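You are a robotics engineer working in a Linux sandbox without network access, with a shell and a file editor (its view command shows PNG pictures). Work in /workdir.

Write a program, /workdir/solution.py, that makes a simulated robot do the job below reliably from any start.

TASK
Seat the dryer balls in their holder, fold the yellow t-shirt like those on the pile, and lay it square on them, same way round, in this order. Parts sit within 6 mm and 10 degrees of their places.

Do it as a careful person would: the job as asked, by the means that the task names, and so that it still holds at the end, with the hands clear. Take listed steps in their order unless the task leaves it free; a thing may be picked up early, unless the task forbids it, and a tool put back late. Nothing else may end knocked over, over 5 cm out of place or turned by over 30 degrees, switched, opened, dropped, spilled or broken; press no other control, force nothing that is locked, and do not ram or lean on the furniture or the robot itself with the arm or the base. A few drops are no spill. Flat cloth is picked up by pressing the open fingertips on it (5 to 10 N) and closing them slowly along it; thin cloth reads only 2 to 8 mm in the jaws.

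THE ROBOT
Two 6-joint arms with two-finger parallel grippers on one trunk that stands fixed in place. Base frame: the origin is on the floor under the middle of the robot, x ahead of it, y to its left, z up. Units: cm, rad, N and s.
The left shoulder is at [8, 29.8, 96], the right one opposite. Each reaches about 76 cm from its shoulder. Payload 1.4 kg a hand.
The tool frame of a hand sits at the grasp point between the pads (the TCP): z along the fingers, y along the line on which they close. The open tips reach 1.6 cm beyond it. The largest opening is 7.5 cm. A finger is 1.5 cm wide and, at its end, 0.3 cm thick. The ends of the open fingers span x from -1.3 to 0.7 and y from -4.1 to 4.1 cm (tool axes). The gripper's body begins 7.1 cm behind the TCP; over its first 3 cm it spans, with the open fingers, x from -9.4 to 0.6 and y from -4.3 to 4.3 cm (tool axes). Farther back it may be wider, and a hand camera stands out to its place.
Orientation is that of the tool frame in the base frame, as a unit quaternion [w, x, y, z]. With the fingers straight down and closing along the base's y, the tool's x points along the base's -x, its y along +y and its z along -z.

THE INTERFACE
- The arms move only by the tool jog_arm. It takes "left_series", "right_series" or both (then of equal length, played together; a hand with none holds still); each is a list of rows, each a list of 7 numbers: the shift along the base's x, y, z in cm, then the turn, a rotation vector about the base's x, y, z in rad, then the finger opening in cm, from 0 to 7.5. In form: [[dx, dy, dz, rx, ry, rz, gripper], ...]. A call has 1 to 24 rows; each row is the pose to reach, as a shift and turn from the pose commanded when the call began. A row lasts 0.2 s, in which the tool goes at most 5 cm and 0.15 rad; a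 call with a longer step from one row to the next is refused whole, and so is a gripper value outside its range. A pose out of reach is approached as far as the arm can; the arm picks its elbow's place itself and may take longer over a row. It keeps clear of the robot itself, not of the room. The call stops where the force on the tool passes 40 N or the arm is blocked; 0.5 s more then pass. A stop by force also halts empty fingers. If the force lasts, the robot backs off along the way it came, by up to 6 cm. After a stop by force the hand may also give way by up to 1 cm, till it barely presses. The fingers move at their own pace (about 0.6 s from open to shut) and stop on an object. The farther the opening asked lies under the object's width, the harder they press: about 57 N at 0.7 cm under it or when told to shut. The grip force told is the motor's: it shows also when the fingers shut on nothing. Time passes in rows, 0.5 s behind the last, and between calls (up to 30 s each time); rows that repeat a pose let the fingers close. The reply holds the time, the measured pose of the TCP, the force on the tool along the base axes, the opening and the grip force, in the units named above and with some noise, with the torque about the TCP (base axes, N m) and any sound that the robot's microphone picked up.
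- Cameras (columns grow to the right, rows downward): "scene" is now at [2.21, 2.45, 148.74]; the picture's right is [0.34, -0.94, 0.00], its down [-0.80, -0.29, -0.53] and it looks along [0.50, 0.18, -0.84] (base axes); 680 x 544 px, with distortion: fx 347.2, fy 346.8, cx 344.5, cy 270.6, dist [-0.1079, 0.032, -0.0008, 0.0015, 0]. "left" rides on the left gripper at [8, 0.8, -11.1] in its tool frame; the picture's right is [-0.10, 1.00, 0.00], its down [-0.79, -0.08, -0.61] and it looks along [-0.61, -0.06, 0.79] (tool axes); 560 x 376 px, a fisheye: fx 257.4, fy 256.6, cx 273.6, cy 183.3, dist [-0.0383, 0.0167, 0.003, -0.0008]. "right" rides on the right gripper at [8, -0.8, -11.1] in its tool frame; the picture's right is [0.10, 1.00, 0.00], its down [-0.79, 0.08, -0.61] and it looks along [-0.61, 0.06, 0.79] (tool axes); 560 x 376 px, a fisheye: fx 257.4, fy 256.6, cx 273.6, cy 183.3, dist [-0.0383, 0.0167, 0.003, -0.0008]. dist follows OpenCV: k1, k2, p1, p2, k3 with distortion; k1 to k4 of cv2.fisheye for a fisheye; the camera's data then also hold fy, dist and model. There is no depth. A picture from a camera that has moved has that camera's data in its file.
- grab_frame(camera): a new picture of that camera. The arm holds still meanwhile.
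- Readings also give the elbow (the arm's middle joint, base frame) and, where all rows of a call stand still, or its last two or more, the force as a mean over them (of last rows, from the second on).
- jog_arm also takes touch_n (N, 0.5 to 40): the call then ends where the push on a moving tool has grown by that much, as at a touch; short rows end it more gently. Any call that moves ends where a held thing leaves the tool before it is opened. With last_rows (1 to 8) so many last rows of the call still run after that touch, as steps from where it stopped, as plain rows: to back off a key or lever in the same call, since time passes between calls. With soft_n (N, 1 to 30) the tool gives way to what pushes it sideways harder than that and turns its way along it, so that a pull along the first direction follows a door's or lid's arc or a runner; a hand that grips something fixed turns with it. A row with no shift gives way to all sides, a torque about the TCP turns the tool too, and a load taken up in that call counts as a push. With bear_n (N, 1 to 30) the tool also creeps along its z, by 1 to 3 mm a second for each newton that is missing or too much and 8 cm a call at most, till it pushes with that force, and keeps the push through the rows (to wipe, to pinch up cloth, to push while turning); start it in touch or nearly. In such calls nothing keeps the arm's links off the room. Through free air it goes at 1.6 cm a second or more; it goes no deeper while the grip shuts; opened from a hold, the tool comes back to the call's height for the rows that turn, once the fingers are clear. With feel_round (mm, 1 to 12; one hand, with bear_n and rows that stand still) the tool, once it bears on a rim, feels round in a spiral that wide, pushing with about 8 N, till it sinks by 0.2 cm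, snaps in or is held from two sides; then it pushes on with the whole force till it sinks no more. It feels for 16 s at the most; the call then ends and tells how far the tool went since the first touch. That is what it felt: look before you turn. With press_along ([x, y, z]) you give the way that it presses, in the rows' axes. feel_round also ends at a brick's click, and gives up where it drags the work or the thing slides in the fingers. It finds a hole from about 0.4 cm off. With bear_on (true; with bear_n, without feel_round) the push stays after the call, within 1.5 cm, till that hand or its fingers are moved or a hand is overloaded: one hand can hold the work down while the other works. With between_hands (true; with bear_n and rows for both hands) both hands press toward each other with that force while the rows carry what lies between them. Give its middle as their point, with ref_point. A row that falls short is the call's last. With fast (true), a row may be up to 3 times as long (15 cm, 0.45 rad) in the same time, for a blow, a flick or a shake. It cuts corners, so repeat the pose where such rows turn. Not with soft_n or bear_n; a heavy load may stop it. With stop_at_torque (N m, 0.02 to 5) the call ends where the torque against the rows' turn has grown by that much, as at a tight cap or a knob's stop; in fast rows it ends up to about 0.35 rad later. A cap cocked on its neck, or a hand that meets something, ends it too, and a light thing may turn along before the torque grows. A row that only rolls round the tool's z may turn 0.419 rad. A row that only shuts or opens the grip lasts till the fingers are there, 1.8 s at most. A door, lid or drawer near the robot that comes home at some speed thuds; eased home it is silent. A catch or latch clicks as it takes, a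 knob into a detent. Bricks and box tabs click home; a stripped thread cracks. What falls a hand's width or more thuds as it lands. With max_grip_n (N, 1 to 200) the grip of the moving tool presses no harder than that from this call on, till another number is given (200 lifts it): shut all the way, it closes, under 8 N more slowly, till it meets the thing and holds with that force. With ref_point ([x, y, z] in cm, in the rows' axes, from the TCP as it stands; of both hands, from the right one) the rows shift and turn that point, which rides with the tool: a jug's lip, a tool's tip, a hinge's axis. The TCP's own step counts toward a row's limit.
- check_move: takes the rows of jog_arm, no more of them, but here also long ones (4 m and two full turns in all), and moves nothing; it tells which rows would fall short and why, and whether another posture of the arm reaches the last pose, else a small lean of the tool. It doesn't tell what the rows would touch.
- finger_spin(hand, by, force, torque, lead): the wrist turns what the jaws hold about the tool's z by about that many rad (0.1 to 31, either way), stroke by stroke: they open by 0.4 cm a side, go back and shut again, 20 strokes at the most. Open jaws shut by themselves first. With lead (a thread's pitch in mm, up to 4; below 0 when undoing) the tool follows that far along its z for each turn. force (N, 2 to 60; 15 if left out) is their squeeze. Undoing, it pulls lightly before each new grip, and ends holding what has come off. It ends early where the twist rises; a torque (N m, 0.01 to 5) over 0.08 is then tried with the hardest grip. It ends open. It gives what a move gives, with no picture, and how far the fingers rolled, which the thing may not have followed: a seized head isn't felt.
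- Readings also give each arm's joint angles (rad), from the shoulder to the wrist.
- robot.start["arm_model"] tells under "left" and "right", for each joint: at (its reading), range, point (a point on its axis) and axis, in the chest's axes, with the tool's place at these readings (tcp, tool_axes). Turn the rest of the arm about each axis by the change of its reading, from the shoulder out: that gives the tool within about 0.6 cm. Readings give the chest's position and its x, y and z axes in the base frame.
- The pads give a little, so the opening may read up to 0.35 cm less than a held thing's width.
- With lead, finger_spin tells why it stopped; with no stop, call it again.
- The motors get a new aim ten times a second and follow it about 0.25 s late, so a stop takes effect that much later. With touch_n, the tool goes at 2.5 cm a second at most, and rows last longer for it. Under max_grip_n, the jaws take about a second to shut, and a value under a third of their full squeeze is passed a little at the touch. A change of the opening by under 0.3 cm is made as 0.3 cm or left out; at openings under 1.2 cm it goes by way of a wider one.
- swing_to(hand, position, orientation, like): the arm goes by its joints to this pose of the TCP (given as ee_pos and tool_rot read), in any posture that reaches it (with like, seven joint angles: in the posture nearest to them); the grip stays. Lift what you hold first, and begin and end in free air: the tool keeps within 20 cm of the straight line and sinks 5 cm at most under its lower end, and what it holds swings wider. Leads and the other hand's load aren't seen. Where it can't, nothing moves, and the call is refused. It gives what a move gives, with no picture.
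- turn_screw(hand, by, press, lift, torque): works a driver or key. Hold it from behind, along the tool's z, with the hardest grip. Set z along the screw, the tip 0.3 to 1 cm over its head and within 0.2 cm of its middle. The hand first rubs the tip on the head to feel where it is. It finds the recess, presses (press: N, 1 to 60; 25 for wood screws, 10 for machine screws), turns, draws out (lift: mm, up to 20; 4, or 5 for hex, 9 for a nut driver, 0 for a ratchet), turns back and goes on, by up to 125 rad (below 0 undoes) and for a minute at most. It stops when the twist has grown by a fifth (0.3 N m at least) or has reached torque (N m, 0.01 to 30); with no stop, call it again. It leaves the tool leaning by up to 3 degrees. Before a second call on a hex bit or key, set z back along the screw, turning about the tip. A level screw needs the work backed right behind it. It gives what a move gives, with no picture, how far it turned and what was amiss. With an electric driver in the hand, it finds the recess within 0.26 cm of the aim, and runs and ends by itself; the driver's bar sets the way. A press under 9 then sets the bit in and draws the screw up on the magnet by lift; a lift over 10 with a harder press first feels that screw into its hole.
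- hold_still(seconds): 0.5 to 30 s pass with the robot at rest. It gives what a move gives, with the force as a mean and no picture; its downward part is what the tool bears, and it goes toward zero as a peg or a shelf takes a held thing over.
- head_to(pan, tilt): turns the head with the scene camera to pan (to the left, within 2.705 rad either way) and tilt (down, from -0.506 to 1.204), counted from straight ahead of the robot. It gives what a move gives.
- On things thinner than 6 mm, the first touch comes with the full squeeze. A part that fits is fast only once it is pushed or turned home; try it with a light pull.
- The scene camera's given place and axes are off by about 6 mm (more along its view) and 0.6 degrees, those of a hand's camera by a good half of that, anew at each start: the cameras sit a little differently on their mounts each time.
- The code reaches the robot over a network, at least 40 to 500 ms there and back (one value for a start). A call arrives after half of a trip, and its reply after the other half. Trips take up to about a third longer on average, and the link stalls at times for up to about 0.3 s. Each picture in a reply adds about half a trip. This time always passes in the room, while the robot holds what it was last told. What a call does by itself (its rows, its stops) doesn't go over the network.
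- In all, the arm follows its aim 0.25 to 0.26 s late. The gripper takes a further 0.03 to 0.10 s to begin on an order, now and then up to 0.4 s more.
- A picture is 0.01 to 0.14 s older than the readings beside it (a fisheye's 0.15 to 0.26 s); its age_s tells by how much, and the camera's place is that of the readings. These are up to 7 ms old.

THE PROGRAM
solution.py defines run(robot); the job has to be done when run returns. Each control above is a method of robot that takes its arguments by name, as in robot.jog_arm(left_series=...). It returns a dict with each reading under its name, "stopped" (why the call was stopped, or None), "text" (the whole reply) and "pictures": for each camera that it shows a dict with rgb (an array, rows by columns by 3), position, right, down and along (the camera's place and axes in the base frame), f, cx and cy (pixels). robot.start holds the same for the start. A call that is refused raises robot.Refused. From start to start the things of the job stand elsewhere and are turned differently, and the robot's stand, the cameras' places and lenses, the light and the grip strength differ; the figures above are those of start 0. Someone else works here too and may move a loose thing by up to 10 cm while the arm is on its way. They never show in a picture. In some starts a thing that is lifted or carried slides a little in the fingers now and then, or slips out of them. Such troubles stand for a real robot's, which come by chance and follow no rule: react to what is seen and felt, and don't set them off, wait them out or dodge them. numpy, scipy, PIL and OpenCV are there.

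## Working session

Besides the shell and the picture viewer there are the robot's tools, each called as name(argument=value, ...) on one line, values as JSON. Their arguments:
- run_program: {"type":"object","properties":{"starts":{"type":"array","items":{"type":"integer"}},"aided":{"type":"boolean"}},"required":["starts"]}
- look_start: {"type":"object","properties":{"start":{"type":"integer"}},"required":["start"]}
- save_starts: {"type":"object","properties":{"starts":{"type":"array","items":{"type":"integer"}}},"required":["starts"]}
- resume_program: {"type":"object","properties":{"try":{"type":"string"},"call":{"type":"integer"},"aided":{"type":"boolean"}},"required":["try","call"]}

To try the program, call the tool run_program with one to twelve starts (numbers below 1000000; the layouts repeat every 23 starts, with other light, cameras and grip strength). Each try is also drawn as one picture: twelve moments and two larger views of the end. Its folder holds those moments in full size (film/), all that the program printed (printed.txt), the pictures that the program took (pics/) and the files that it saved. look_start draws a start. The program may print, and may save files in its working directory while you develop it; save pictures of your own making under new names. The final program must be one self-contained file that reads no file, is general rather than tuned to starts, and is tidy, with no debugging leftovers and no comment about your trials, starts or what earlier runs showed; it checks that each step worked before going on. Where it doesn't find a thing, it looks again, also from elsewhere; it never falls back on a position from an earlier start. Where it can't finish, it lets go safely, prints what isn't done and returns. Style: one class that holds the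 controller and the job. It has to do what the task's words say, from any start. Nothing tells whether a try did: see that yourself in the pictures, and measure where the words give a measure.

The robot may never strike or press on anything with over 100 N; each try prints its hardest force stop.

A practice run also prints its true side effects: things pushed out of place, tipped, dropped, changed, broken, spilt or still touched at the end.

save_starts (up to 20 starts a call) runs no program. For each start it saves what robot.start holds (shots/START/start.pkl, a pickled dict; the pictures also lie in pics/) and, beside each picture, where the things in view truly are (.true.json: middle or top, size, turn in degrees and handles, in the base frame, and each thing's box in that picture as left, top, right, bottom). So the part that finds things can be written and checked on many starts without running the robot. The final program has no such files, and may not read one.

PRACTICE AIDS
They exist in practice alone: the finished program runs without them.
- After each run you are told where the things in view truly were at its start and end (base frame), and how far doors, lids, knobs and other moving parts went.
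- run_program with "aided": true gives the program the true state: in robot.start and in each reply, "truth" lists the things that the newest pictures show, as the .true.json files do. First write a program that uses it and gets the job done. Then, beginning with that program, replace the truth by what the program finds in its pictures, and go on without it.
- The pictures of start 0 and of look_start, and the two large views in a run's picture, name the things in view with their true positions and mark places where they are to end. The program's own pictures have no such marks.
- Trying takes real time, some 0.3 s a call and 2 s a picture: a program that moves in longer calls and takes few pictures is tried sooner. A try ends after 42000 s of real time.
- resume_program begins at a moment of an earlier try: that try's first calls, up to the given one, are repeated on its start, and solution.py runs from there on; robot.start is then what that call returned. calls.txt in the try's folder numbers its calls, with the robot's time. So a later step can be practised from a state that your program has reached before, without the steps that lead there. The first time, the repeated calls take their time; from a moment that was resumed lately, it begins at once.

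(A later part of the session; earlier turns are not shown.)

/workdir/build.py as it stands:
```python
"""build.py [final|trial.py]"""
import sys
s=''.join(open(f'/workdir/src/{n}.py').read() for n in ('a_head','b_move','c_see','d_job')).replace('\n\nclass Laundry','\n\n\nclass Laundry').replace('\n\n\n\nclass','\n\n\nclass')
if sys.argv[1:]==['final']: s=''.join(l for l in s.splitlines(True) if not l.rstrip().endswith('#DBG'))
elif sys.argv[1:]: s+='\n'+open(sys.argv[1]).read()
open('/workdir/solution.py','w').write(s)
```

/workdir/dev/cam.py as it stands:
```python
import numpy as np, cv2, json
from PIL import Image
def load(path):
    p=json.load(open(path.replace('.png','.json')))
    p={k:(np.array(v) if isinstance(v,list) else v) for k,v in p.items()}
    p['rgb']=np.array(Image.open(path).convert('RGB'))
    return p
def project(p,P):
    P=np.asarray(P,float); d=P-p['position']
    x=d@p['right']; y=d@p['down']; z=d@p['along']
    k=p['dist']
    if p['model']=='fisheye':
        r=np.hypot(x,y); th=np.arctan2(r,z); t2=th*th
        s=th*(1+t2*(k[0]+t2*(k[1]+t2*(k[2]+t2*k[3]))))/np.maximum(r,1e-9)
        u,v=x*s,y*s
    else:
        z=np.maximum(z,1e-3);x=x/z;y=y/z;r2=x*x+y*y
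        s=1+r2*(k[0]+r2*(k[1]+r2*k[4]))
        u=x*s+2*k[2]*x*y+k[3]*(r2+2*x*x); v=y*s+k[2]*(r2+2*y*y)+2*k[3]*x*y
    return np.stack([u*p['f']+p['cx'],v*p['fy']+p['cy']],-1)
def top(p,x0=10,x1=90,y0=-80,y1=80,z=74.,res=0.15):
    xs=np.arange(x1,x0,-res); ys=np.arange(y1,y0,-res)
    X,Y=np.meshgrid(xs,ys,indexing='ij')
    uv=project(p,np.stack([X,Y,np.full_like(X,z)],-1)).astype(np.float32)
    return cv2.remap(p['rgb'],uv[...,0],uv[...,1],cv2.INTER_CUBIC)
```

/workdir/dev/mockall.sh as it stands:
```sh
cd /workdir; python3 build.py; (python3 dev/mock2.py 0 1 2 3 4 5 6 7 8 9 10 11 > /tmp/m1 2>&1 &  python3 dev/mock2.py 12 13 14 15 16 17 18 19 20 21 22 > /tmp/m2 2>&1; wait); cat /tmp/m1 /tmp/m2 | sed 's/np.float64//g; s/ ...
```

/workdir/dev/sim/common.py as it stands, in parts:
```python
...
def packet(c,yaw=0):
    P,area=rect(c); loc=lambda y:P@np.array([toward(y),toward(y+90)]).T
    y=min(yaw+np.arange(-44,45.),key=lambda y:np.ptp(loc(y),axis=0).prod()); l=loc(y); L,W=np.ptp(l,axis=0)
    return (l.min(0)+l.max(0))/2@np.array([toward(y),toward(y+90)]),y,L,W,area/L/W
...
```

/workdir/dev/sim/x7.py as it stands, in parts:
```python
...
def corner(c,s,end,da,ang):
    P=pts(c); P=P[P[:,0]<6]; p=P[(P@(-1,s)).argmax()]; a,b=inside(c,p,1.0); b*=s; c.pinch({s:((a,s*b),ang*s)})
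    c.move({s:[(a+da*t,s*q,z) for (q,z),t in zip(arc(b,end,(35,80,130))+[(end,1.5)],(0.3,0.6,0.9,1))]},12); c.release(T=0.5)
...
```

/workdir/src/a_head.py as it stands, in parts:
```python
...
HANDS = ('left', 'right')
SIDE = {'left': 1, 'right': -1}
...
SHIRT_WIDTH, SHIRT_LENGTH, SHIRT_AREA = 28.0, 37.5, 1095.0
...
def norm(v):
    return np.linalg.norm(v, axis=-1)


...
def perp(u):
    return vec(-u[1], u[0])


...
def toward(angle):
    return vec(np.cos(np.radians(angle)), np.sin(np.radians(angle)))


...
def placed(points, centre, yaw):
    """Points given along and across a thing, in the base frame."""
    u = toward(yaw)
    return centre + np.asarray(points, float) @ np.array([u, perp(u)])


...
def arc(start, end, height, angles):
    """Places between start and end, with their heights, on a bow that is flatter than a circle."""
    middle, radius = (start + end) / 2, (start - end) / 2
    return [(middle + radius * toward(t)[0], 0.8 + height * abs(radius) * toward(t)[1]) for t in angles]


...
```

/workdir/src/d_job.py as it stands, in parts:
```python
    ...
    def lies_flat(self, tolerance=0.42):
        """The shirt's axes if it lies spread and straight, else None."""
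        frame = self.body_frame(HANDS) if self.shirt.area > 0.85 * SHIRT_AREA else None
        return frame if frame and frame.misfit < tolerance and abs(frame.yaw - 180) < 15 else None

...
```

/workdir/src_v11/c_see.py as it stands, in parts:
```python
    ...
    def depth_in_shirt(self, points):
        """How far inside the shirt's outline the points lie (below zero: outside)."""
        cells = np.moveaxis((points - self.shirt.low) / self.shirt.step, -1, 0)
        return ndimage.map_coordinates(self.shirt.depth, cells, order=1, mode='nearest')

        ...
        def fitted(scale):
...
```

View /tmp/a.png

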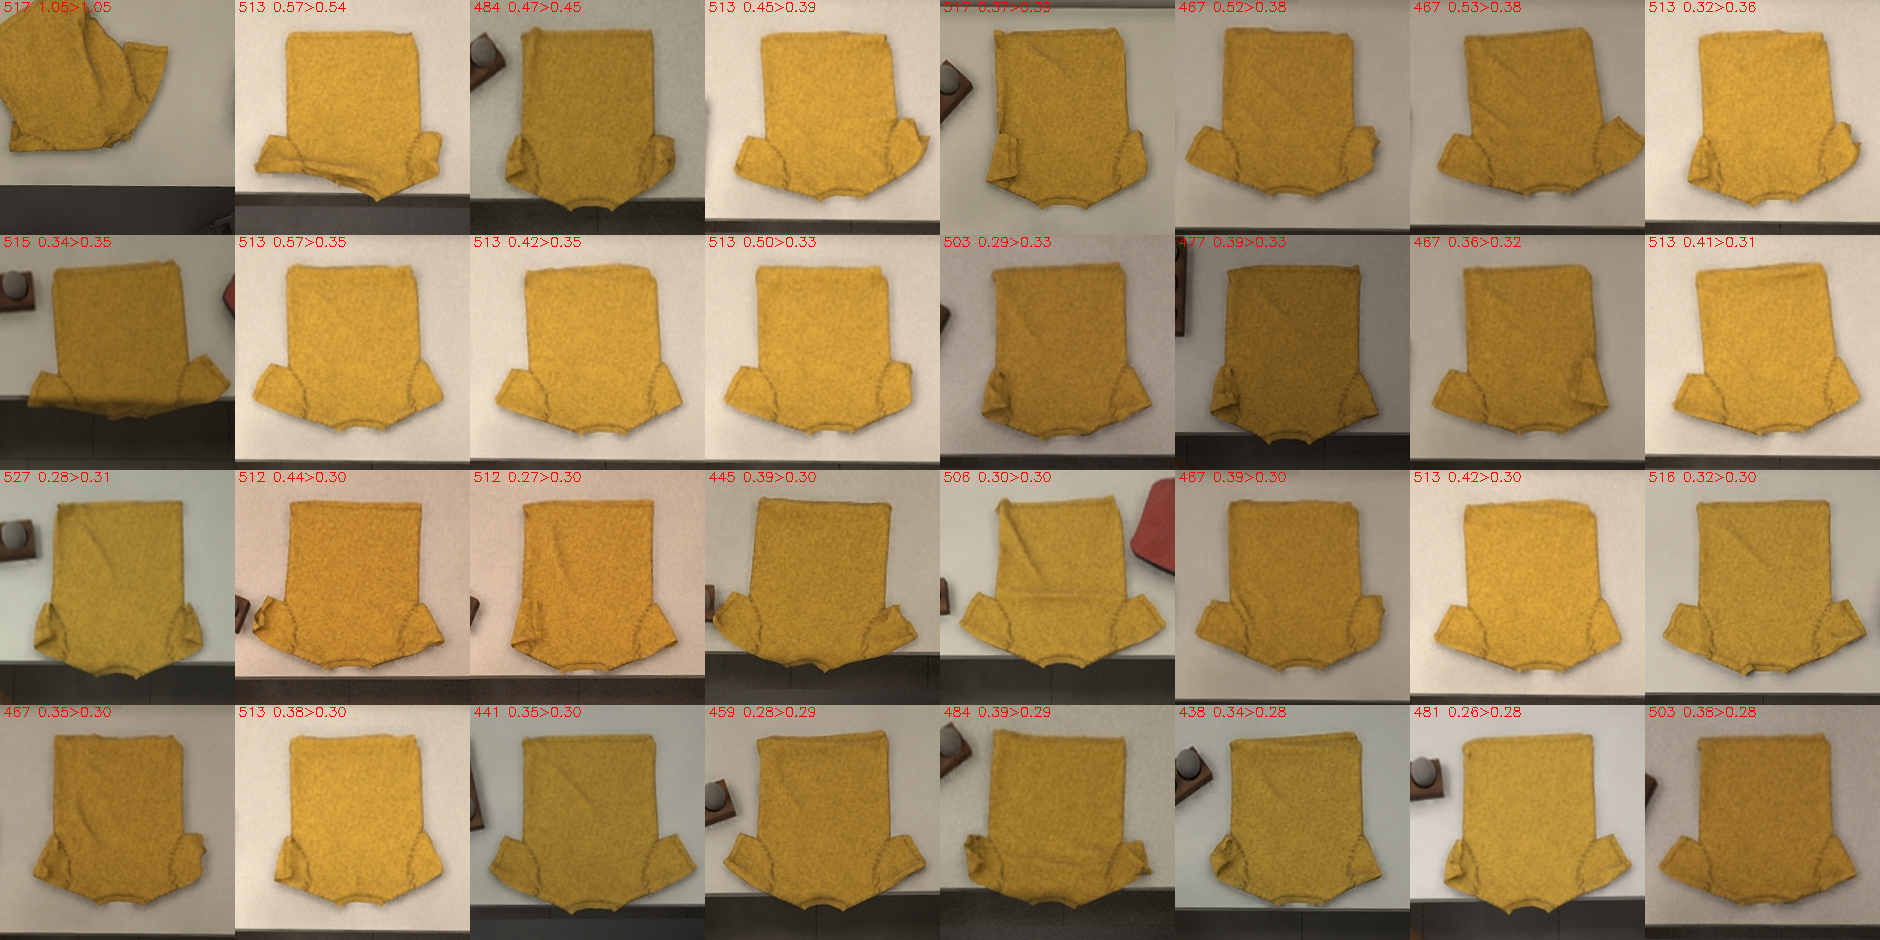

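```bash
cd /workdir && cp -r src src_v12 && python3 - <<'E'
import sys
sys.path.insert(0,'/workdir/dev'); from rep import rep
rep('c_see','''        def fitted(scale):
            def score(centres, yaw):
                depths = self.depth_in_shirt(centres[:, None] + placed(scale * points, 0, yaw))''','''        def fitted(long, wide):
            def score(centres, yaw):
                depths = self.depth_in_shirt(centres[:, None] + placed(points * (long, wide), 0, yaw))''')
rep('c_see','''placed((-18 * scale, 0), fit.centre, fit.yaw), yaw=fit.yaw,
                                   misfit=-fit.score, length=SHIRT_LENGTH * scale)

        frame = min(map(fitted, (0.99, 1.005, 1.02, 1.035)), key=lambda fit: fit.misfit)''','''placed((-18 * long, 0), fit.centre, fit.yaw), yaw=fit.yaw,
                                   misfit=-fit.score)

        scales = itertools.product((0.985, 1.01, 1.035), (1.0, 1.03, 1.06) if len(sides) == 2 else (1.02,))
        frame = min(itertools.starmap(fitted, scales), key=lambda fit: fit.misfit)''')
rep('c_see',", 'misfit', frame.misfit, frame.length)",", 'misfit', frame.misfit)")
rep('d_job','def lies_flat(self, tolerance=0.42):','def lies_flat(self):')
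rep('d_job','frame.misfit < tolerance','frame.misfit < 0.43')
rep('d_job','self.lies_flat(0.45)','self.lies_flat()')
rep('a_head','''    """Places between start and end, with their heights, on a bow that is flatter than a circle."""
    middle, radius = (start + end) / 2, (start - end) / 2
    return [(middle + radius * toward(t)[0], 0.8 + height * abs(radius) * toward(t)[1]) for t in angles]''','''    """Places between start and end, with their heights, on a bow that rises that high."""
    middle, radius = (start + end) / 2, (start - end) / 2
    return [(middle + radius * toward(t)[0], 0.8 + (height - 0.8) * toward(t)[1]) for t in angles]''')
rep('d_job','arc(b, end, 1.0, (35, 80, 130))','arc(b, end, 4, (35, 80, 130))')
rep('d_job','''                wait, end = min(12.5, b - 3), min(2 * lines[hand] + 7 - b, lines[hand] - 4, b - 6)
                route = arc(b, wait, 0.9, (50, 100)) + [(wait, 2.8)]
                route += [(min(y, wait - 0.5), max(z, 3.5)) for y, z in arc(b, end, 0.62, (80, 110, 140))] + [(end, 2.6)]''','''                end = min(2 * lines[hand] + 7 - b, lines[hand] - 4, b - 6)
                wait = np.clip(b - 8.5, end + 2, 12.5)
                route = arc(b, wait, 5.2, (45, 105)) + [(wait, 2.8)]
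                route += [(min(y, wait - 0.5), z) for y, z in arc(b, end, 6.2, (80, 110, 140))] + [(end, 2.6)]''')
rep('d_job','arc(start + pull, end, 0.6, (60, 90, 120, 150))','arc(start + pull, end, 10, (60, 90, 120, 150))')
rep('d_job','''    def pull_into_place(self, packet, side):''','''    def gain_of_pull(self, packet, side):
        """How much nearer to its place the shirt's outline would come by a pull at that corner."""
        back = toward(self.pile.yaw - 45 * SIDE[side])
        rest = packet.off - np.clip(packet.off @ back, 0, 4.5) * back + 0.11 * packet.askew * perp(back)
        return norm(packet.off) + 0.25 * abs(packet.askew) - norm(rest)

    def pull_into_place(self, packet, side):''')
rep('d_job','''            short = {side: packet.off @ toward(self.pile.yaw - 45 * SIDE[side]) for side in HANDS}
            side = max(short, key=short.get)
            if short[side] < 1.3 or norm(packet.off) > 18:''','''            side = max(HANDS, key=lambda corner: self.gain_of_pull(packet, corner))
            if self.gain_of_pull(packet, side) < 1.35 or norm(packet.off) > 18:''')
E
grep -n "frame.length\|\.length" src/*.py | grep -v DBG | cut -c1-150; grep -h "^HALF" runs/04[89]*/log.txt | awk '{s+=0.8+0.6*(2*$6-$3)/2; n++} END {print s/n}'; grep -n "def arc" -A4 src/a_head.py
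```

```text
src/c_see.py:272:        frame.length = a.max() - 0.2 - self.hem_line(a, b)
src/d_job.py:375:        left, right = (self.side_edge(frame, hand, frame.length - 7, frame.length - 4) for hand in HANDS)
src/d_job.py:378:            line = placed([(a, (right - left) / 2 - SIDE[hand] * half) for a in frame.length - np.arange(0, 4, 0.1)],
src/d_job.py:386:        nearest = frame.origin[0] - max(frame.length, SHIRT_LENGTH) + 2.8
src/d_job.py:396:            end = pull + frame.length - start
src/d_job.py:432:        spot = self.inside(placed(vec(-packet.length, SIDE[side] * packet.width) / 2, packet.origin, packet.yaw), 1.1)
src/d_job.py:522:        if norm(packet.off) > 2.5 or abs(packet.askew) > 10 or max(packet.length, packet.width) > 23:
9.87657
116:def arc(start, end, height, angles):
117-    """Places between start and end, with their heights, on a bow that rises that high."""
118-    middle, radius = (start + end) / 2, (start - end) / 2
119-    return [(middle + radius * toward(t)[0], 0.8 + (height - 0.8) * toward(t)[1]) for t in angles]
120-
```

```bash
cd /workdir && python3 build.py && bash dev/mockall.sh; diff <(cat src_v12/*.py) <(cat src/*.py) | grep -c '^>'
```

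```text
 0;
 1;
 2;
 3;
 4;
 5;
 6;
 7;
 8;
 9;
 10;
 11;
 12; fold_sideleft stance [(-2, 43, 53), (43, 36, 36)] gap 6.6 cost 116.9;
 13;
 14; drag_onto_pile stance [(-1, 20, 20)] gap 99 cost 16.0;
 15;
 16;
 17;
 18;
 19;
 20;
 21;
 22;26
```

run_program(starts=[507,511,514,518,519,521,522,524,525,526,528,543], aided=false)

```text
start 507: the program ran to its end; ended at 369 s after 181 calls; force stops 0; side effects: none; picture: runs/050_start507/film.png
truly, at the start (base frame, cm): ball holder middle [52.7, 18.2, 75.0], turned -144.0 degrees; dryer ball middle [51.1, -11.4, 76.3], turned -2.0 degrees; dryer ball middle [35.4, -5.5, 76.3], turned -89.0 degrees; dryer ball middle [41.3, -13.4, 76.3], turned -111.0 degrees; yellow t-shirt middle [52.0, -30.7, 76.4], its own corners (two of the hem, then the upper outer ends) [[49.7, -29.1, 74.2], [44.4, -26.0, 74.3], [46.2, -24.6, 74.4], [58.6, -33.5, 74.1]], the middle of its top edge [49.2, -19.0, 74.2], 26% lying open
truly, at the end (base frame, cm): ball holder middle [52.7, 18.2, 75.0], turned -144.0 degrees; dryer ball middle [49.4, 23.5, 77.0], turned 48.0 degrees; dryer ball middle [56.0, 12.9, 77.0], turned -60.0 degrees; dryer ball middle [52.6, 18.1, 76.9], turned -61.0 degrees; yellow t-shirt middle [46.4, -68.1, 79.3], its own corners (two of the hem, then the upper outer ends) [[51.5, -60.1, 79.5], [57.3, -68.6, 79.4], [52.7, -69.7, 80.0], [45.0, -68.1, 78.5]], the middle of its top edge [53.6, -62.5, 79.0], 28% lying open
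Not done: lay it on the pile; the t-shirt does not lie square on the pile.

start 511: the program ran to its end; ended at 393 s after 188 calls; force stops 0; side effects: none; picture: runs/050_start511/film.png
truly, at the start (base frame, cm): ball holder middle [57.2, 24.7, 75.0], turned 96.0 degrees; dryer ball middle [46.7, 12.0, 76.3], turned -124.0 degrees; dryer ball middle [53.5, 2.8, 76.3], turned -140.0 degrees; dryer ball middle [36.4, -16.6, 76.3], turned 177.0 degrees; yellow t-shirt middle [56.3, -19.5, 76.4], its own corners (two of the hem, then the upper outer ends) [[54.3, -17.6, 74.2], [49.4, -13.8, 74.3], [51.4, -12.6, 74.4], [62.5, -23.2, 74.1]], the middle of its top edge [55.2, -7.6, 74.2], 26% lying open
truly, at the end (base frame, cm): ball holder middle [57.2, 24.7, 75.0], turned 96.0 degrees; dryer ball middle [63.3, 25.7, 77.0], turned -102.0 degrees; dryer ball middle [56.7, 24.7, 77.1], turned -115.0 degrees; dryer ball middle [51.2, 24.3, 77.0], turned -128.0 degrees; yellow t-shirt middle [61.2, -40.1, 79.4], its own corners (two of the hem, then the upper outer ends) [[69.6, -39.6, 79.7], [66.6, -45.3, 79.2], [65.1, -42.2, 79.2], [61.9, -37.0, 79.1]], the middle of its top edge [70.7, -40.7, 78.6], 29% lying open
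Done.

start 514: the program ran to its end; ended at 376 s after 180 calls; force stops 0; side effects: none; picture: runs/050_start514/film.png
truly, at the start (base frame, cm): ball holder middle [37.1, 14.8, 75.0], turned 179.0 degrees; dryer ball middle [55.8, 8.0, 76.3], turned -152.0 degrees; dryer ball middle [33.5, -13.9, 76.3], turned -160.0 degrees; dryer ball middle [34.8, -27.2, 76.3], turned 71.0 degrees; yellow t-shirt middle [51.3, -34.2, 76.4], its own corners (two of the hem, then the upper outer ends) [[49.9, -31.8, 74.2], [46.3, -26.8, 74.3], [48.5, -26.2, 74.4], [56.2, -39.4, 74.1]], the middle of its top edge [53.5, -22.4, 74.2], 26% lying open
truly, at the end (base frame, cm): ball holder middle [37.1, 14.8, 75.0], turned 179.0 degrees; dryer ball middle [36.8, 15.0, 76.9], turned 176.0 degrees; dryer ball middle [37.0, 8.3, 77.0], turned 158.0 degrees; dryer ball middle [37.4, 20.8, 76.9], turned 97.0 degrees; yellow t-shirt middle [39.4, -66.7, 79.4], its own corners (two of the hem, then the upper outer ends) [[48.4, -62.5, 79.1], [47.5, -70.3, 79.0], [38.0, -69.0, 78.6], [40.1, -65.6, 79.7]], the middle of its top edge [48.6, -66.9, 78.8], 28% lying open; folded red t-shirt middle [41.6, -67.1, 77.0], turned -95.0 degrees
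Done.

start 518: the program ran to its end; ended at 339 s after 160 calls; force stops 0; side effects: none; picture: runs/050_start518/film.png
truly, at the start (base frame, cm): ball holder middle [46.5, 8.5, 75.0], turned 100.0 degrees; dryer ball middle [33.1, -1.9, 76.3], turned 41.0 degrees; dryer ball middle [40.5, 19.6, 76.3], turned -43.0 degrees; dryer ball middle [35.0, -15.9, 76.3], turned 32.0 degrees; yellow t-shirt middle [48.1, -9.4, 76.4], its own corners (two of the hem, then the upper outer ends) [[46.3, -7.2, 74.2], [42.2, -2.7, 74.3], [44.2, -1.8, 74.4], [53.7, -13.9, 74.1]], the middle of its top edge [48.8, 2.6, 74.2], 26% lying open; folded red t-shirt middle [45.4, -40.3, 77.0], turned -66.0 degrees; folded teal t-shirt middle [46.1, -40.3, 75.0], turned -69.0 degrees
truly, at the end (base frame, cm): ball holder middle [46.5, 8.6, 75.0], turned 100.0 degrees; dryer ball middle [46.9, 8.4, 76.9], turned 65.0 degrees; dryer ball middle [53.3, 9.6, 77.0], turned -51.0 degrees; dryer ball middle [40.1, 7.1, 76.9], turned 90.0 degrees; yellow t-shirt middle [43.2, -40.8, 79.4], its own corners (two of the hem, then the upper outer ends) [[48.3, -33.3, 79.0], [50.4, -41.0, 79.1], [48.2, -47.4, 79.3], [46.2, -40.9, 78.6]], the middle of its top edge [52.0, -36.8, 78.2], 29% lying open; folded red t-shirt middle [45.4, -40.3, 77.0], turned -66.0 degrees; folded teal t-shirt middle [46.1, -40.3, 75.0], turned -69.0 degrees
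Done.

start 519: the program ran to its end; ended at 317 s after 168 calls; force stops 0; side effects: none; picture: runs/050_start519/film.png
truly, at the start (base frame, cm): ball holder middle [44.6, 28.8, 75.0], turned 76.0 degrees; dryer ball middle [51.5, 11.7, 76.3], turned -100.0 degrees; dryer ball middle [38.1, 8.1, 76.3], turned 146.0 degrees; dryer ball middle [45.3, -23.7, 76.3], turned 152.0 degrees; yellow t-shirt middle [54.1, -10.9, 76.4], its own corners (two of the hem, then the upper outer ends) [[52.5, -8.6, 74.2], [48.6, -3.9, 74.3], [50.7, -3.1, 74.4], [59.3, -15.8, 74.1]], the middle of its top edge [55.6, 1.0, 74.2], 26% lying open
truly, at the end (base frame, cm): ball holder middle [44.6, 28.8, 75.0], turned 76.0 degrees; dryer ball middle [44.6, 28.7, 76.9], turned -81.0 degrees; dryer ball middle [51.0, 27.3, 76.9], turned 176.0 degrees; dryer ball middle [38.7, 30.2, 76.9], turned -125.0 degrees; yellow t-shirt middle [52.3, -39.6, 79.4], its own corners (two of the hem, then the upper outer ends) [[59.6, -37.6, 79.0], [58.2, -43.0, 78.9], [56.3, -39.8, 78.5], [53.0, -33.0, 79.2]], the middle of its top edge [62.4, -40.4, 78.2], 28% lying open
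Done.

start 521: the program ran to its end; ended at 362 s after 188 calls; force stops 0; side effects: none; picture: runs/050_start521/film.png
truly, at the start (base frame, cm): ball holder middle [58.8, 23.4, 75.0], turned -92.0 degrees; dryer ball middle [37.5, -12.7, 76.3], turned -100.0 degrees; dryer ball middle [39.5, 27.3, 76.3], turned 62.0 degrees; dryer ball middle [42.8, -35.6, 76.3], turned 58.0 degrees; yellow t-shirt middle [56.5, -11.6, 76.4], its own corners (two of the hem, then the upper outer ends) [[54.1, -10.1, 74.2], [48.7, -7.1, 74.3], [50.4, -5.6, 74.4], [63.2, -14.2, 74.1]], the middle of its top edge [53.4, 0.0, 74.2], 26% lying open
truly, at the end (base frame, cm): ball holder middle [58.8, 23.4, 75.0], turned -92.0 degrees; dryer ball middle [58.7, 23.0, 76.9], turned -54.0 degrees; dryer ball middle [64.8, 23.0, 77.0], turned 39.0 degrees; dryer ball middle [52.6, 23.4, 76.9], turned 135.0 degrees; yellow t-shirt middle [61.1, -53.0, 79.4], its own corners (two of the hem, then the upper outer ends) [[67.6, -47.1, 79.0], [69.1, -53.6, 79.1], [66.5, -54.0, 78.9], [58.9, -46.5, 79.0]], the middle of its top edge [70.0, -50.3, 78.7], 28% lying open
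Done.

start 522: the program ran to its end; ended at 416 s after 177 calls; force stops 1, the hardest at 40 N; side effects: none; picture: runs/050_start522/film.png
truly, at the start (base frame, cm): ball holder middle [49.9, 32.3, 75.0], turned 148.0 degrees; dryer ball middle [36.7, 14.5, 76.3], turned 28.0 degrees; dryer ball middle [55.5, 12.7, 76.3], turned 153.0 degrees; dryer ball middle [40.9, -21.6, 76.3], turned 107.0 degrees; yellow t-shirt middle [42.9, -7.6, 76.4], its own corners (two of the hem, then the upper outer ends) [[41.5, -5.2, 74.2], [37.8, -0.2, 74.3], [40.0, 0.4, 74.4], [47.9, -12.8, 74.1]], the middle of its top edge [45.1, 4.2, 74.2], 26% lying open
truly, at the end (base frame, cm): ball holder middle [49.9, 32.3, 75.0], turned 148.0 degrees; dryer ball middle [53.0, 37.4, 77.1], turned 80.0 degrees; dryer ball middle [49.6, 31.9, 77.1], turned -162.0 degrees; dryer ball middle [46.7, 27.3, 77.0], turned -167.0 degrees; yellow t-shirt middle [46.3, -46.1, 78.7], its own corners (two of the hem, then the upper outer ends) [[56.0, -44.6, 78.7], [46.0, -49.9, 78.2], [45.0, -55.5, 78.2], [47.2, -44.3, 78.5]], the middle of its top edge [56.3, -48.0, 78.2], 32% lying open; folded red t-shirt middle [46.7, -50.2, 77.0], turned -112.0 degrees; folded teal t-shirt middle [47.4, -50.7, 75.0], turned -117.0 degrees
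Not done: lay it on the pile; the t-shirt does not lie square on the pile.

start 524: the program ran to its end; ended at 310 s after 162 calls; force stops 0; side effects: none; picture: runs/050_start524/film.png
truly, at the start (base frame, cm): ball holder middle [50.2, 24.3, 75.0], turned -41.0 degrees; dryer ball middle [32.4, 28.7, 76.3], turned -172.0 degrees; dryer ball middle [29.2, 15.5, 76.3], turned 5.0 degrees; dryer ball middle [34.8, -17.5, 76.3], turned 44.0 degrees; yellow t-shirt middle [47.8, -5.2, 76.4], its own corners (two of the hem, then the upper outer ends) [[46.2, -3.0, 74.2], [42.1, 1.7, 74.3], [44.3, 2.5, 74.4], [53.2, -10.0, 74.1]], the middle of its top edge [49.0, 6.7, 74.2], 27% lying open; folded red t-shirt middle [50.9, -39.3, 77.0], turned -90.0 degrees
truly, at the end (base frame, cm): ball holder middle [50.2, 24.3, 75.0], turned -41.0 degrees; dryer ball middle [54.5, 28.7, 77.1], turned -145.0 degrees; dryer ball middle [50.0, 24.1, 77.0], turned 52.0 degrees; dryer ball middle [46.2, 19.1, 76.9], turned 142.0 degrees; yellow t-shirt middle [50.4, -40.3, 79.5], its own corners (two of the hem, then the upper outer ends) [[56.8, -37.2, 78.9], [56.3, -43.1, 78.8], [55.6, -39.2, 78.5], [53.8, -36.8, 78.9]], the middle of its top edge [60.1, -41.1, 78.2], 27% lying open
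Done.

start 525: the program ran to its end; ended at 369 s after 188 calls; force stops 0; side effects: none; picture: runs/050_start525/film.png
truly, at the start (base frame, cm): ball holder middle [53.1, 37.9, 75.0], turned -44.0 degrees; dryer ball middle [56.9, 14.8, 76.3], turned -16.0 degrees; dryer ball middle [46.4, 11.8, 76.3], turned 180.0 degrees; dryer ball middle [41.2, -18.0, 76.3], turned 148.0 degrees; yellow t-shirt middle [53.9, -6.5, 76.4], its own corners (two of the hem, then the upper outer ends) [[52.3, -4.2, 74.2], [48.3, 0.5, 74.3], [50.5, 1.2, 74.4], [59.2, -11.4, 74.1]], the middle of its top edge [55.3, 5.4, 74.2], 26% lying open
truly, at the end (base frame, cm): ball holder middle [53.1, 37.9, 75.0], turned -44.0 degrees; dryer ball middle [52.7, 37.6, 77.0], turned 12.0 degrees; dryer ball middle [57.2, 42.8, 77.0], turned -145.0 degrees; dryer ball middle [49.0, 33.2, 76.9], turned -136.0 degrees; yellow t-shirt middle [53.6, -42.2, 79.0], its own corners (two of the hem, then the upper outer ends) [[59.9, -37.3, 79.0], [61.7, -44.8, 79.6], [53.3, -43.1, 78.6], [55.8, -38.6, 79.3]], the middle of its top edge [63.4, -41.8, 78.2], 28% lying open
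Not done: lay it on the pile; the t-shirt does not lie square on the pile.

start 526: the program ran to its end; ended at 305 s after 155 calls; force stops 0; side effects: none; picture: runs/050_start526/film.png
truly, at the start (base frame, cm): ball holder middle [45.6, 30.6, 75.0], turned 63.0 degrees; dryer ball middle [45.1, 18.1, 76.3], turned -165.0 degrees; dryer ball middle [31.0, 13.7, 76.3], turned 11.0 degrees; dryer ball middle [29.2, -25.7, 76.3], turned 148.0 degrees; yellow t-shirt middle [45.7, -12.6, 76.4], its own corners (two of the hem, then the upper outer ends) [[44.3, -10.2, 74.2], [40.6, -5.2, 74.3], [42.8, -4.6, 74.4], [50.7, -17.8, 74.1]], the middle of its top edge [47.9, -0.8, 74.2], 26% lying open
truly, at the end (base frame, cm): ball holder middle [45.6, 30.6, 75.0], turned 63.0 degrees; dryer ball middle [45.2, 30.8, 77.1], turned -147.0 degrees; dryer ball middle [51.5, 27.5, 76.9], turned 40.0 degrees; dryer ball middle [40.2, 33.1, 76.9], turned -109.0 degrees; yellow t-shirt middle [45.8, -55.0, 79.4], its own corners (two of the hem, then the upper outer ends) [[50.0, -47.1, 79.0], [52.3, -53.8, 79.1], [49.0, -53.4, 78.5], [44.3, -51.4, 78.9]], the middle of its top edge [54.2, -50.3, 78.4], 30% lying open; folded red t-shirt middle [47.8, -55.1, 77.0], turned -63.0 degrees
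Done.

start 528: the program ran to its end; ended at 335 s after 170 calls; force stops 0; side effects: none; picture: runs/050_start528/film.png
truly, at the start (base frame, cm): ball holder middle [49.1, 23.6, 75.0], turned -161.0 degrees; dryer ball middle [41.5, 7.0, 76.3], turned 171.0 degrees; dryer ball middle [49.8, 2.8, 76.3], turned 119.0 degrees; dryer ball middle [38.7, -11.4, 76.3], turned -77.0 degrees; yellow t-shirt middle [56.1, -12.3, 76.4], its own corners (two of the hem, then the upper outer ends) [[54.3, -10.2, 74.2], [50.0, -5.8, 74.3], [52.1, -4.9, 74.4], [61.8, -16.7, 74.1]], the middle of its top edge [56.5, -0.3, 74.2], 26% lying open
truly, at the end (base frame, cm): ball holder middle [49.1, 23.6, 75.0], turned -161.0 degrees; dryer ball middle [51.4, 17.4, 76.9], turned 169.0 degrees; dryer ball middle [48.8, 23.9, 76.9], turned 118.0 degrees; dryer ball middle [46.7, 29.7, 77.1], turned -62.0 degrees; yellow t-shirt middle [50.0, -51.9, 79.3], its own corners (two of the hem, then the upper outer ends) [[54.9, -46.4, 78.9], [56.5, -52.1, 78.9], [54.3, -49.2, 78.5], [51.1, -45.2, 78.9]], the middle of its top edge [59.1, -48.1, 78.5], 29% lying open
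Done.

start 543: the program ran to its end; ended at 323 s after 159 calls; force stops 0; side effects: none; picture: runs/050_start543/film.png
truly, at the start (base frame, cm): ball holder middle [55.8, 51.6, 75.0], turned -50.0 degrees; dryer ball middle [46.0, 35.5, 76.3], turned -163.0 degrees; dryer ball middle [54.8, 30.3, 76.3], turned 37.0 degrees; dryer ball middle [38.5, -1.4, 76.3], turned 133.0 degrees; yellow t-shirt middle [54.0, 3.4, 76.4], its own corners (two of the hem, then the upper outer ends) [[51.8, 5.2, 74.2], [46.7, 8.6, 74.3], [48.5, 9.9, 74.4], [60.5, 0.3, 74.1]], the middle of its top edge [51.9, 15.2, 74.2], 26% lying open
truly, at the end (base frame, cm): ball holder middle [55.8, 51.6, 75.0], turned -50.0 degrees; dryer ball middle [60.3, 55.4, 77.0], turned -127.0 degrees; dryer ball middle [50.6, 47.4, 77.0], turned 62.0 degrees; dryer ball middle [55.5, 51.7, 77.0], turned -157.0 degrees; yellow t-shirt middle [47.2, -33.1, 79.4], its own corners (two of the hem, then the upper outer ends) [[53.4, -29.7, 79.0], [53.0, -34.0, 79.7], [48.8, -34.9, 79.0], [48.7, -27.6, 79.0]], the middle of its top edge [56.6, -31.7, 78.6], 27% lying open; folded red t-shirt middle [47.0, -32.6, 77.0], turned -74.0 degrees; folded teal t-shirt middle [47.8, -32.7, 75.0], turned -77.0 degrees
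Done.
```

```bash
cd /workdir && S=320 C=6 D=32 P='[-1]' Z=79.5 python3 dev/ends.py 050; cp /tmp/a.png /tmp/b.png; S=300 C=4 python3 dev/packs.py 050; python3 dev/land.py 050; python3 dev/slv.py 050
```

```text
507 L1 ('49.9', '-67.', '36.75') turn 29.3 bend 4 0.4 True 60
    est   2.6,3.6 x0.7 8d 19.2x18.7 | -1.3,1.7 x2.1 4d 18.9x18.6 | -2.,1.8 x2.7 1d 19.2x19.0 | -2.3,1.7 x2.8 0d 19.9x18.7 | -2.3,1.7 x2.8 0d 19.9x18.7
511 L5 ('62.7', '-40.4', '-18.0') turn -14.77 bend 16 0.24 True 63
    est   2.6,1.1 x-1.1 -8d 20.0x17.1 | 0.9,-1.6 x-1.8 -2d 20.1x18.2 | 0.7,-1.9 x-1.8 -1d 20.4x18.4 | -0.4,-1. x-0.4 3d 20.6x19.0 | -0.4,-1. x-0.4 3d 20.6x19.0
514 L8 ('40.1', '-65.1', '-3.75') turn -8.61 bend 4 0.4 True 62
    est   0.3,1.5 x0.8 4d 19.2x18.1 | -1.1,1. x1.5 0d 19.2x17.5 | -1.2,1. x1.6 -0d 19.3x17.7 | -1.2,1. x1.6 -0d 19.3x17.7
518 L12 ('44.9', '-40.1', '24.75') turn 21.48 bend 4 0.4 True 30
    est   0.2,1.4 x0.8 5d 18.8x19.4 | -1.,1. x1.4 1d 18.9x19.4 | -1.4,0.7 x1.5 -1d 19.3x19.7 | -1.4,0.7 x1.5 -1d 19.3x19.7
519 L13 ('53.1', '-39.5', '-1.5') turn -5.59 bend 4 0.4 True 53
    est   1.3,0.5 x-0.6 4d 21.4x19.4 | -0.1,-0.2 x-0.1 1d 22.2x19.7 | -0.2,-0.3 x-0.1 1d 22.3x19.6 | -0.2,-0.3 x-0.1 1d 22.3x19.6
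521 L15 ('61.3', '-53.7', '15.75') turn 11.97 bend 4 0.4 True 61
    est   2.2,0.1 x-1.5 -3d 19.3x22.5 | 1.4,-1.3 x-1.9 3d 19.8x22.2 | 1.4,-1.4 x-2.0 5d 20.0x22.0 | 0.7,-0.4 x-0.8 2d 20.0x22.2 | 0.7,-0.4 x-0.8 2d 20.0x22.2
522 L16 ('47.', '-49.8', '-24.0') turn -25.27 bend 4 0.4 True 58
    est   1.,5.5 x3.2 4d 19.0x21.6 | -1.4,2.8 x3.0 2d 21.1x22.1 | -2.2,2. x3.0 1d 21.1x22.0 | -2.4,1.8 x3.0 1d 21.7x22.6 | -2.4,1.8 x3.0 1d 21.7x22.6
524 L18 ('50.6', '-41.2', '-0.75') turn -7.13 bend 4 0.4 True 51
    est   1.5,0.8 x-0.5 -6d 21.4x18.3 | 0.2,-0.6 x-0.6 -2d 20.6x19.0 | -0.,-1. x-0.7 -1d 20.7x20.1 | -0.,-1. x-0.7 -1d 20.7x20.1
525 L19 ('55.2', '-39.4', '12.75') turn 8.43 bend 4 0.4 True 51
    est   2.6,-2.4 x-3.5 -14d 21.6x18.0 | 2.9,-3.6 x-4.6 5d 21.8x19.2 | 2.7,-3.7 x-4.5 2d 22.1x18.9 | 2.,-3.2 x-3.7 -7d 20.1x17.9 | -1.8,-2.8 x-0.7 -5d 21.0x18.4 | -1.8,-2.8 x-0.7 -5d 21.0x18.4
526 L20 ('47.3', '-54.3', '27.75') turn 25.27 bend 4 0.4 True 53
    est   0.8,2.4 x1.1 6d 19.1x20.1 | -1.,1.4 x1.7 1d 19.6x19.9 | -1.1,1.4 x1.8 1d 19.5x19.9 | -1.1,1.4 x1.8 1d 19.5x19.9
528 L22 ('50.7', '-53.5', '21.0') turn 24.83 bend 4 0.4 True 52
    est   2.,0.2 x-1.3 -0d 19.9x19.5 | 0.9,-1. x-1.3 1d 20.1x19.6 | 0.8,-1. x-1.3 1d 20.1x19.6 | 0.,-0.1 x-0.1 -1d 20.4x19.8 | 0.,-0.1 x-0.1 -1d 20.4x19.8
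543 L14 ('46.8', '-31.6', '17.25') turn 6.17 bend 4 0.4 True 35
    est   2.4,0.8 x-1.1 -0d 19.7x17.7 | 0.6,-0.8 x-1.0 1d 19.8x17.7 | 0.5,-0.7 x-0.8 0d 20.1x17.8 | 0.5,-0.7 x-0.8 0d 20.1x17.8
050 507 l b21.8 ln8.7 end2.6>2.6 K4.8 seen[5, 5] e9.8 | r b16.9 ln8.7 end4.7>4.7 K5.9 seen[3] e7.8 || (7.9, 7.7) (8.9, 5.5) (8.9, 5.8)
050 511 l b22.1 ln8.7 end2.3>2.3 K6.2 seen[5] e9.1 | r b20.5 ln9.8 end5.8>4.8 K2.6 seen[5, 5] e11.3 || (7.6, 8.1) (6.4, 10.1) (6.4, 10.3)
050 514 l b17.4 ln8.7 end4.7>3.3 K2.7 seen[5, 5] e9.0 | r b21.2 ln8.7 end3.3>3.3 K5.7 seen[5] e9.4 || (7.9, 8.4) (8.2, 7.7) (8.3, 7.3)
050 518 l b17.6 ln8.7 end4.7>1.9 K-0.2 seen[5, 5] e9.9 | r b18.4 ln8.4 end4.5>3.9 K4.0 seen[4, 4] e9.1 || (7.5, 7.7) (8.3, 8.4) (8.9, 8.1)
050 519 l b20.3 ln8.7 end4.1>4.1 K6.6 seen[5, 5] e8.9 | r b19.7 ln9.5 end5.5>2.9 K3.2 seen[4, 4] e9.7 || (7.9, 8.2) (8.3, 8.4) (8.5, 8.6)
050 521 l b21.6 ln8.7 end2.8>2.8 K4.2 seen[5] e10.1 | r b20.6 ln9.2 end4.8>4.8 K5.0 seen[4, 4] e10.2 || (7.8, 8.4) (7.3, 9.1) (7.7, 9.3)
050 522 l b21.8 ln8.7 end2.6>0.8 K3.7 seen[5, 5] e9.4 | r b15.0 ln9.4 end5.3>5.3 K0.9 seen[4] e9.7 || (8.4, 9.4) (7.8, 9.0) (7.9, 6.3)
050 524 l b21.4 ln8.7 end3.0>3.0 K4.6 seen[5] e9.9 | r b20.7 ln8.6 end3.6>-0.3 K1.8 seen[5, 5] e9.3 || (7.6, 7.7) (8.2, 9.4) (8.6, 9.6)
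050 525 r b21.4 ln8.7 end3.0>1.9 K4.9 seen[5, 5] e9.2 | l b21.2 ln9.4 end4.6>3.8 K4.0 seen[4, 5] e10.5 || (8.1, 8.3) (8.5, 7.5) (9.0, 7.3)
050 526 r b20.7 ln8.7 end3.7>3.7 K3.6 seen[5] e10.4 | l b20.9 ln8.8 end3.8>3.8 K4.9 seen[5] e9.9 || (8.1, 8.1) (7.2, 8.8) (7.6, 9.0)
050 528 l b21.9 ln8.7 end2.5>2.5 K3.4 seen[5] e10.5 | r b19.9 ln8.4 end3.9>-1.8 K0.2 seen[5, 5] e9.0 || (8.0, 8.1) (7.6, 8.8) (8.3, 8.4)
050 543 r b21.7 ln8.7 end2.7>2.7 K4.4 seen[5] e10.0 | l b20.5 ln9.8 end5.8>5.8 K4.9 seen[4] e10.7 || (7.4, 8.0) (8.9, 7.0) (9.7, 7.1)
```

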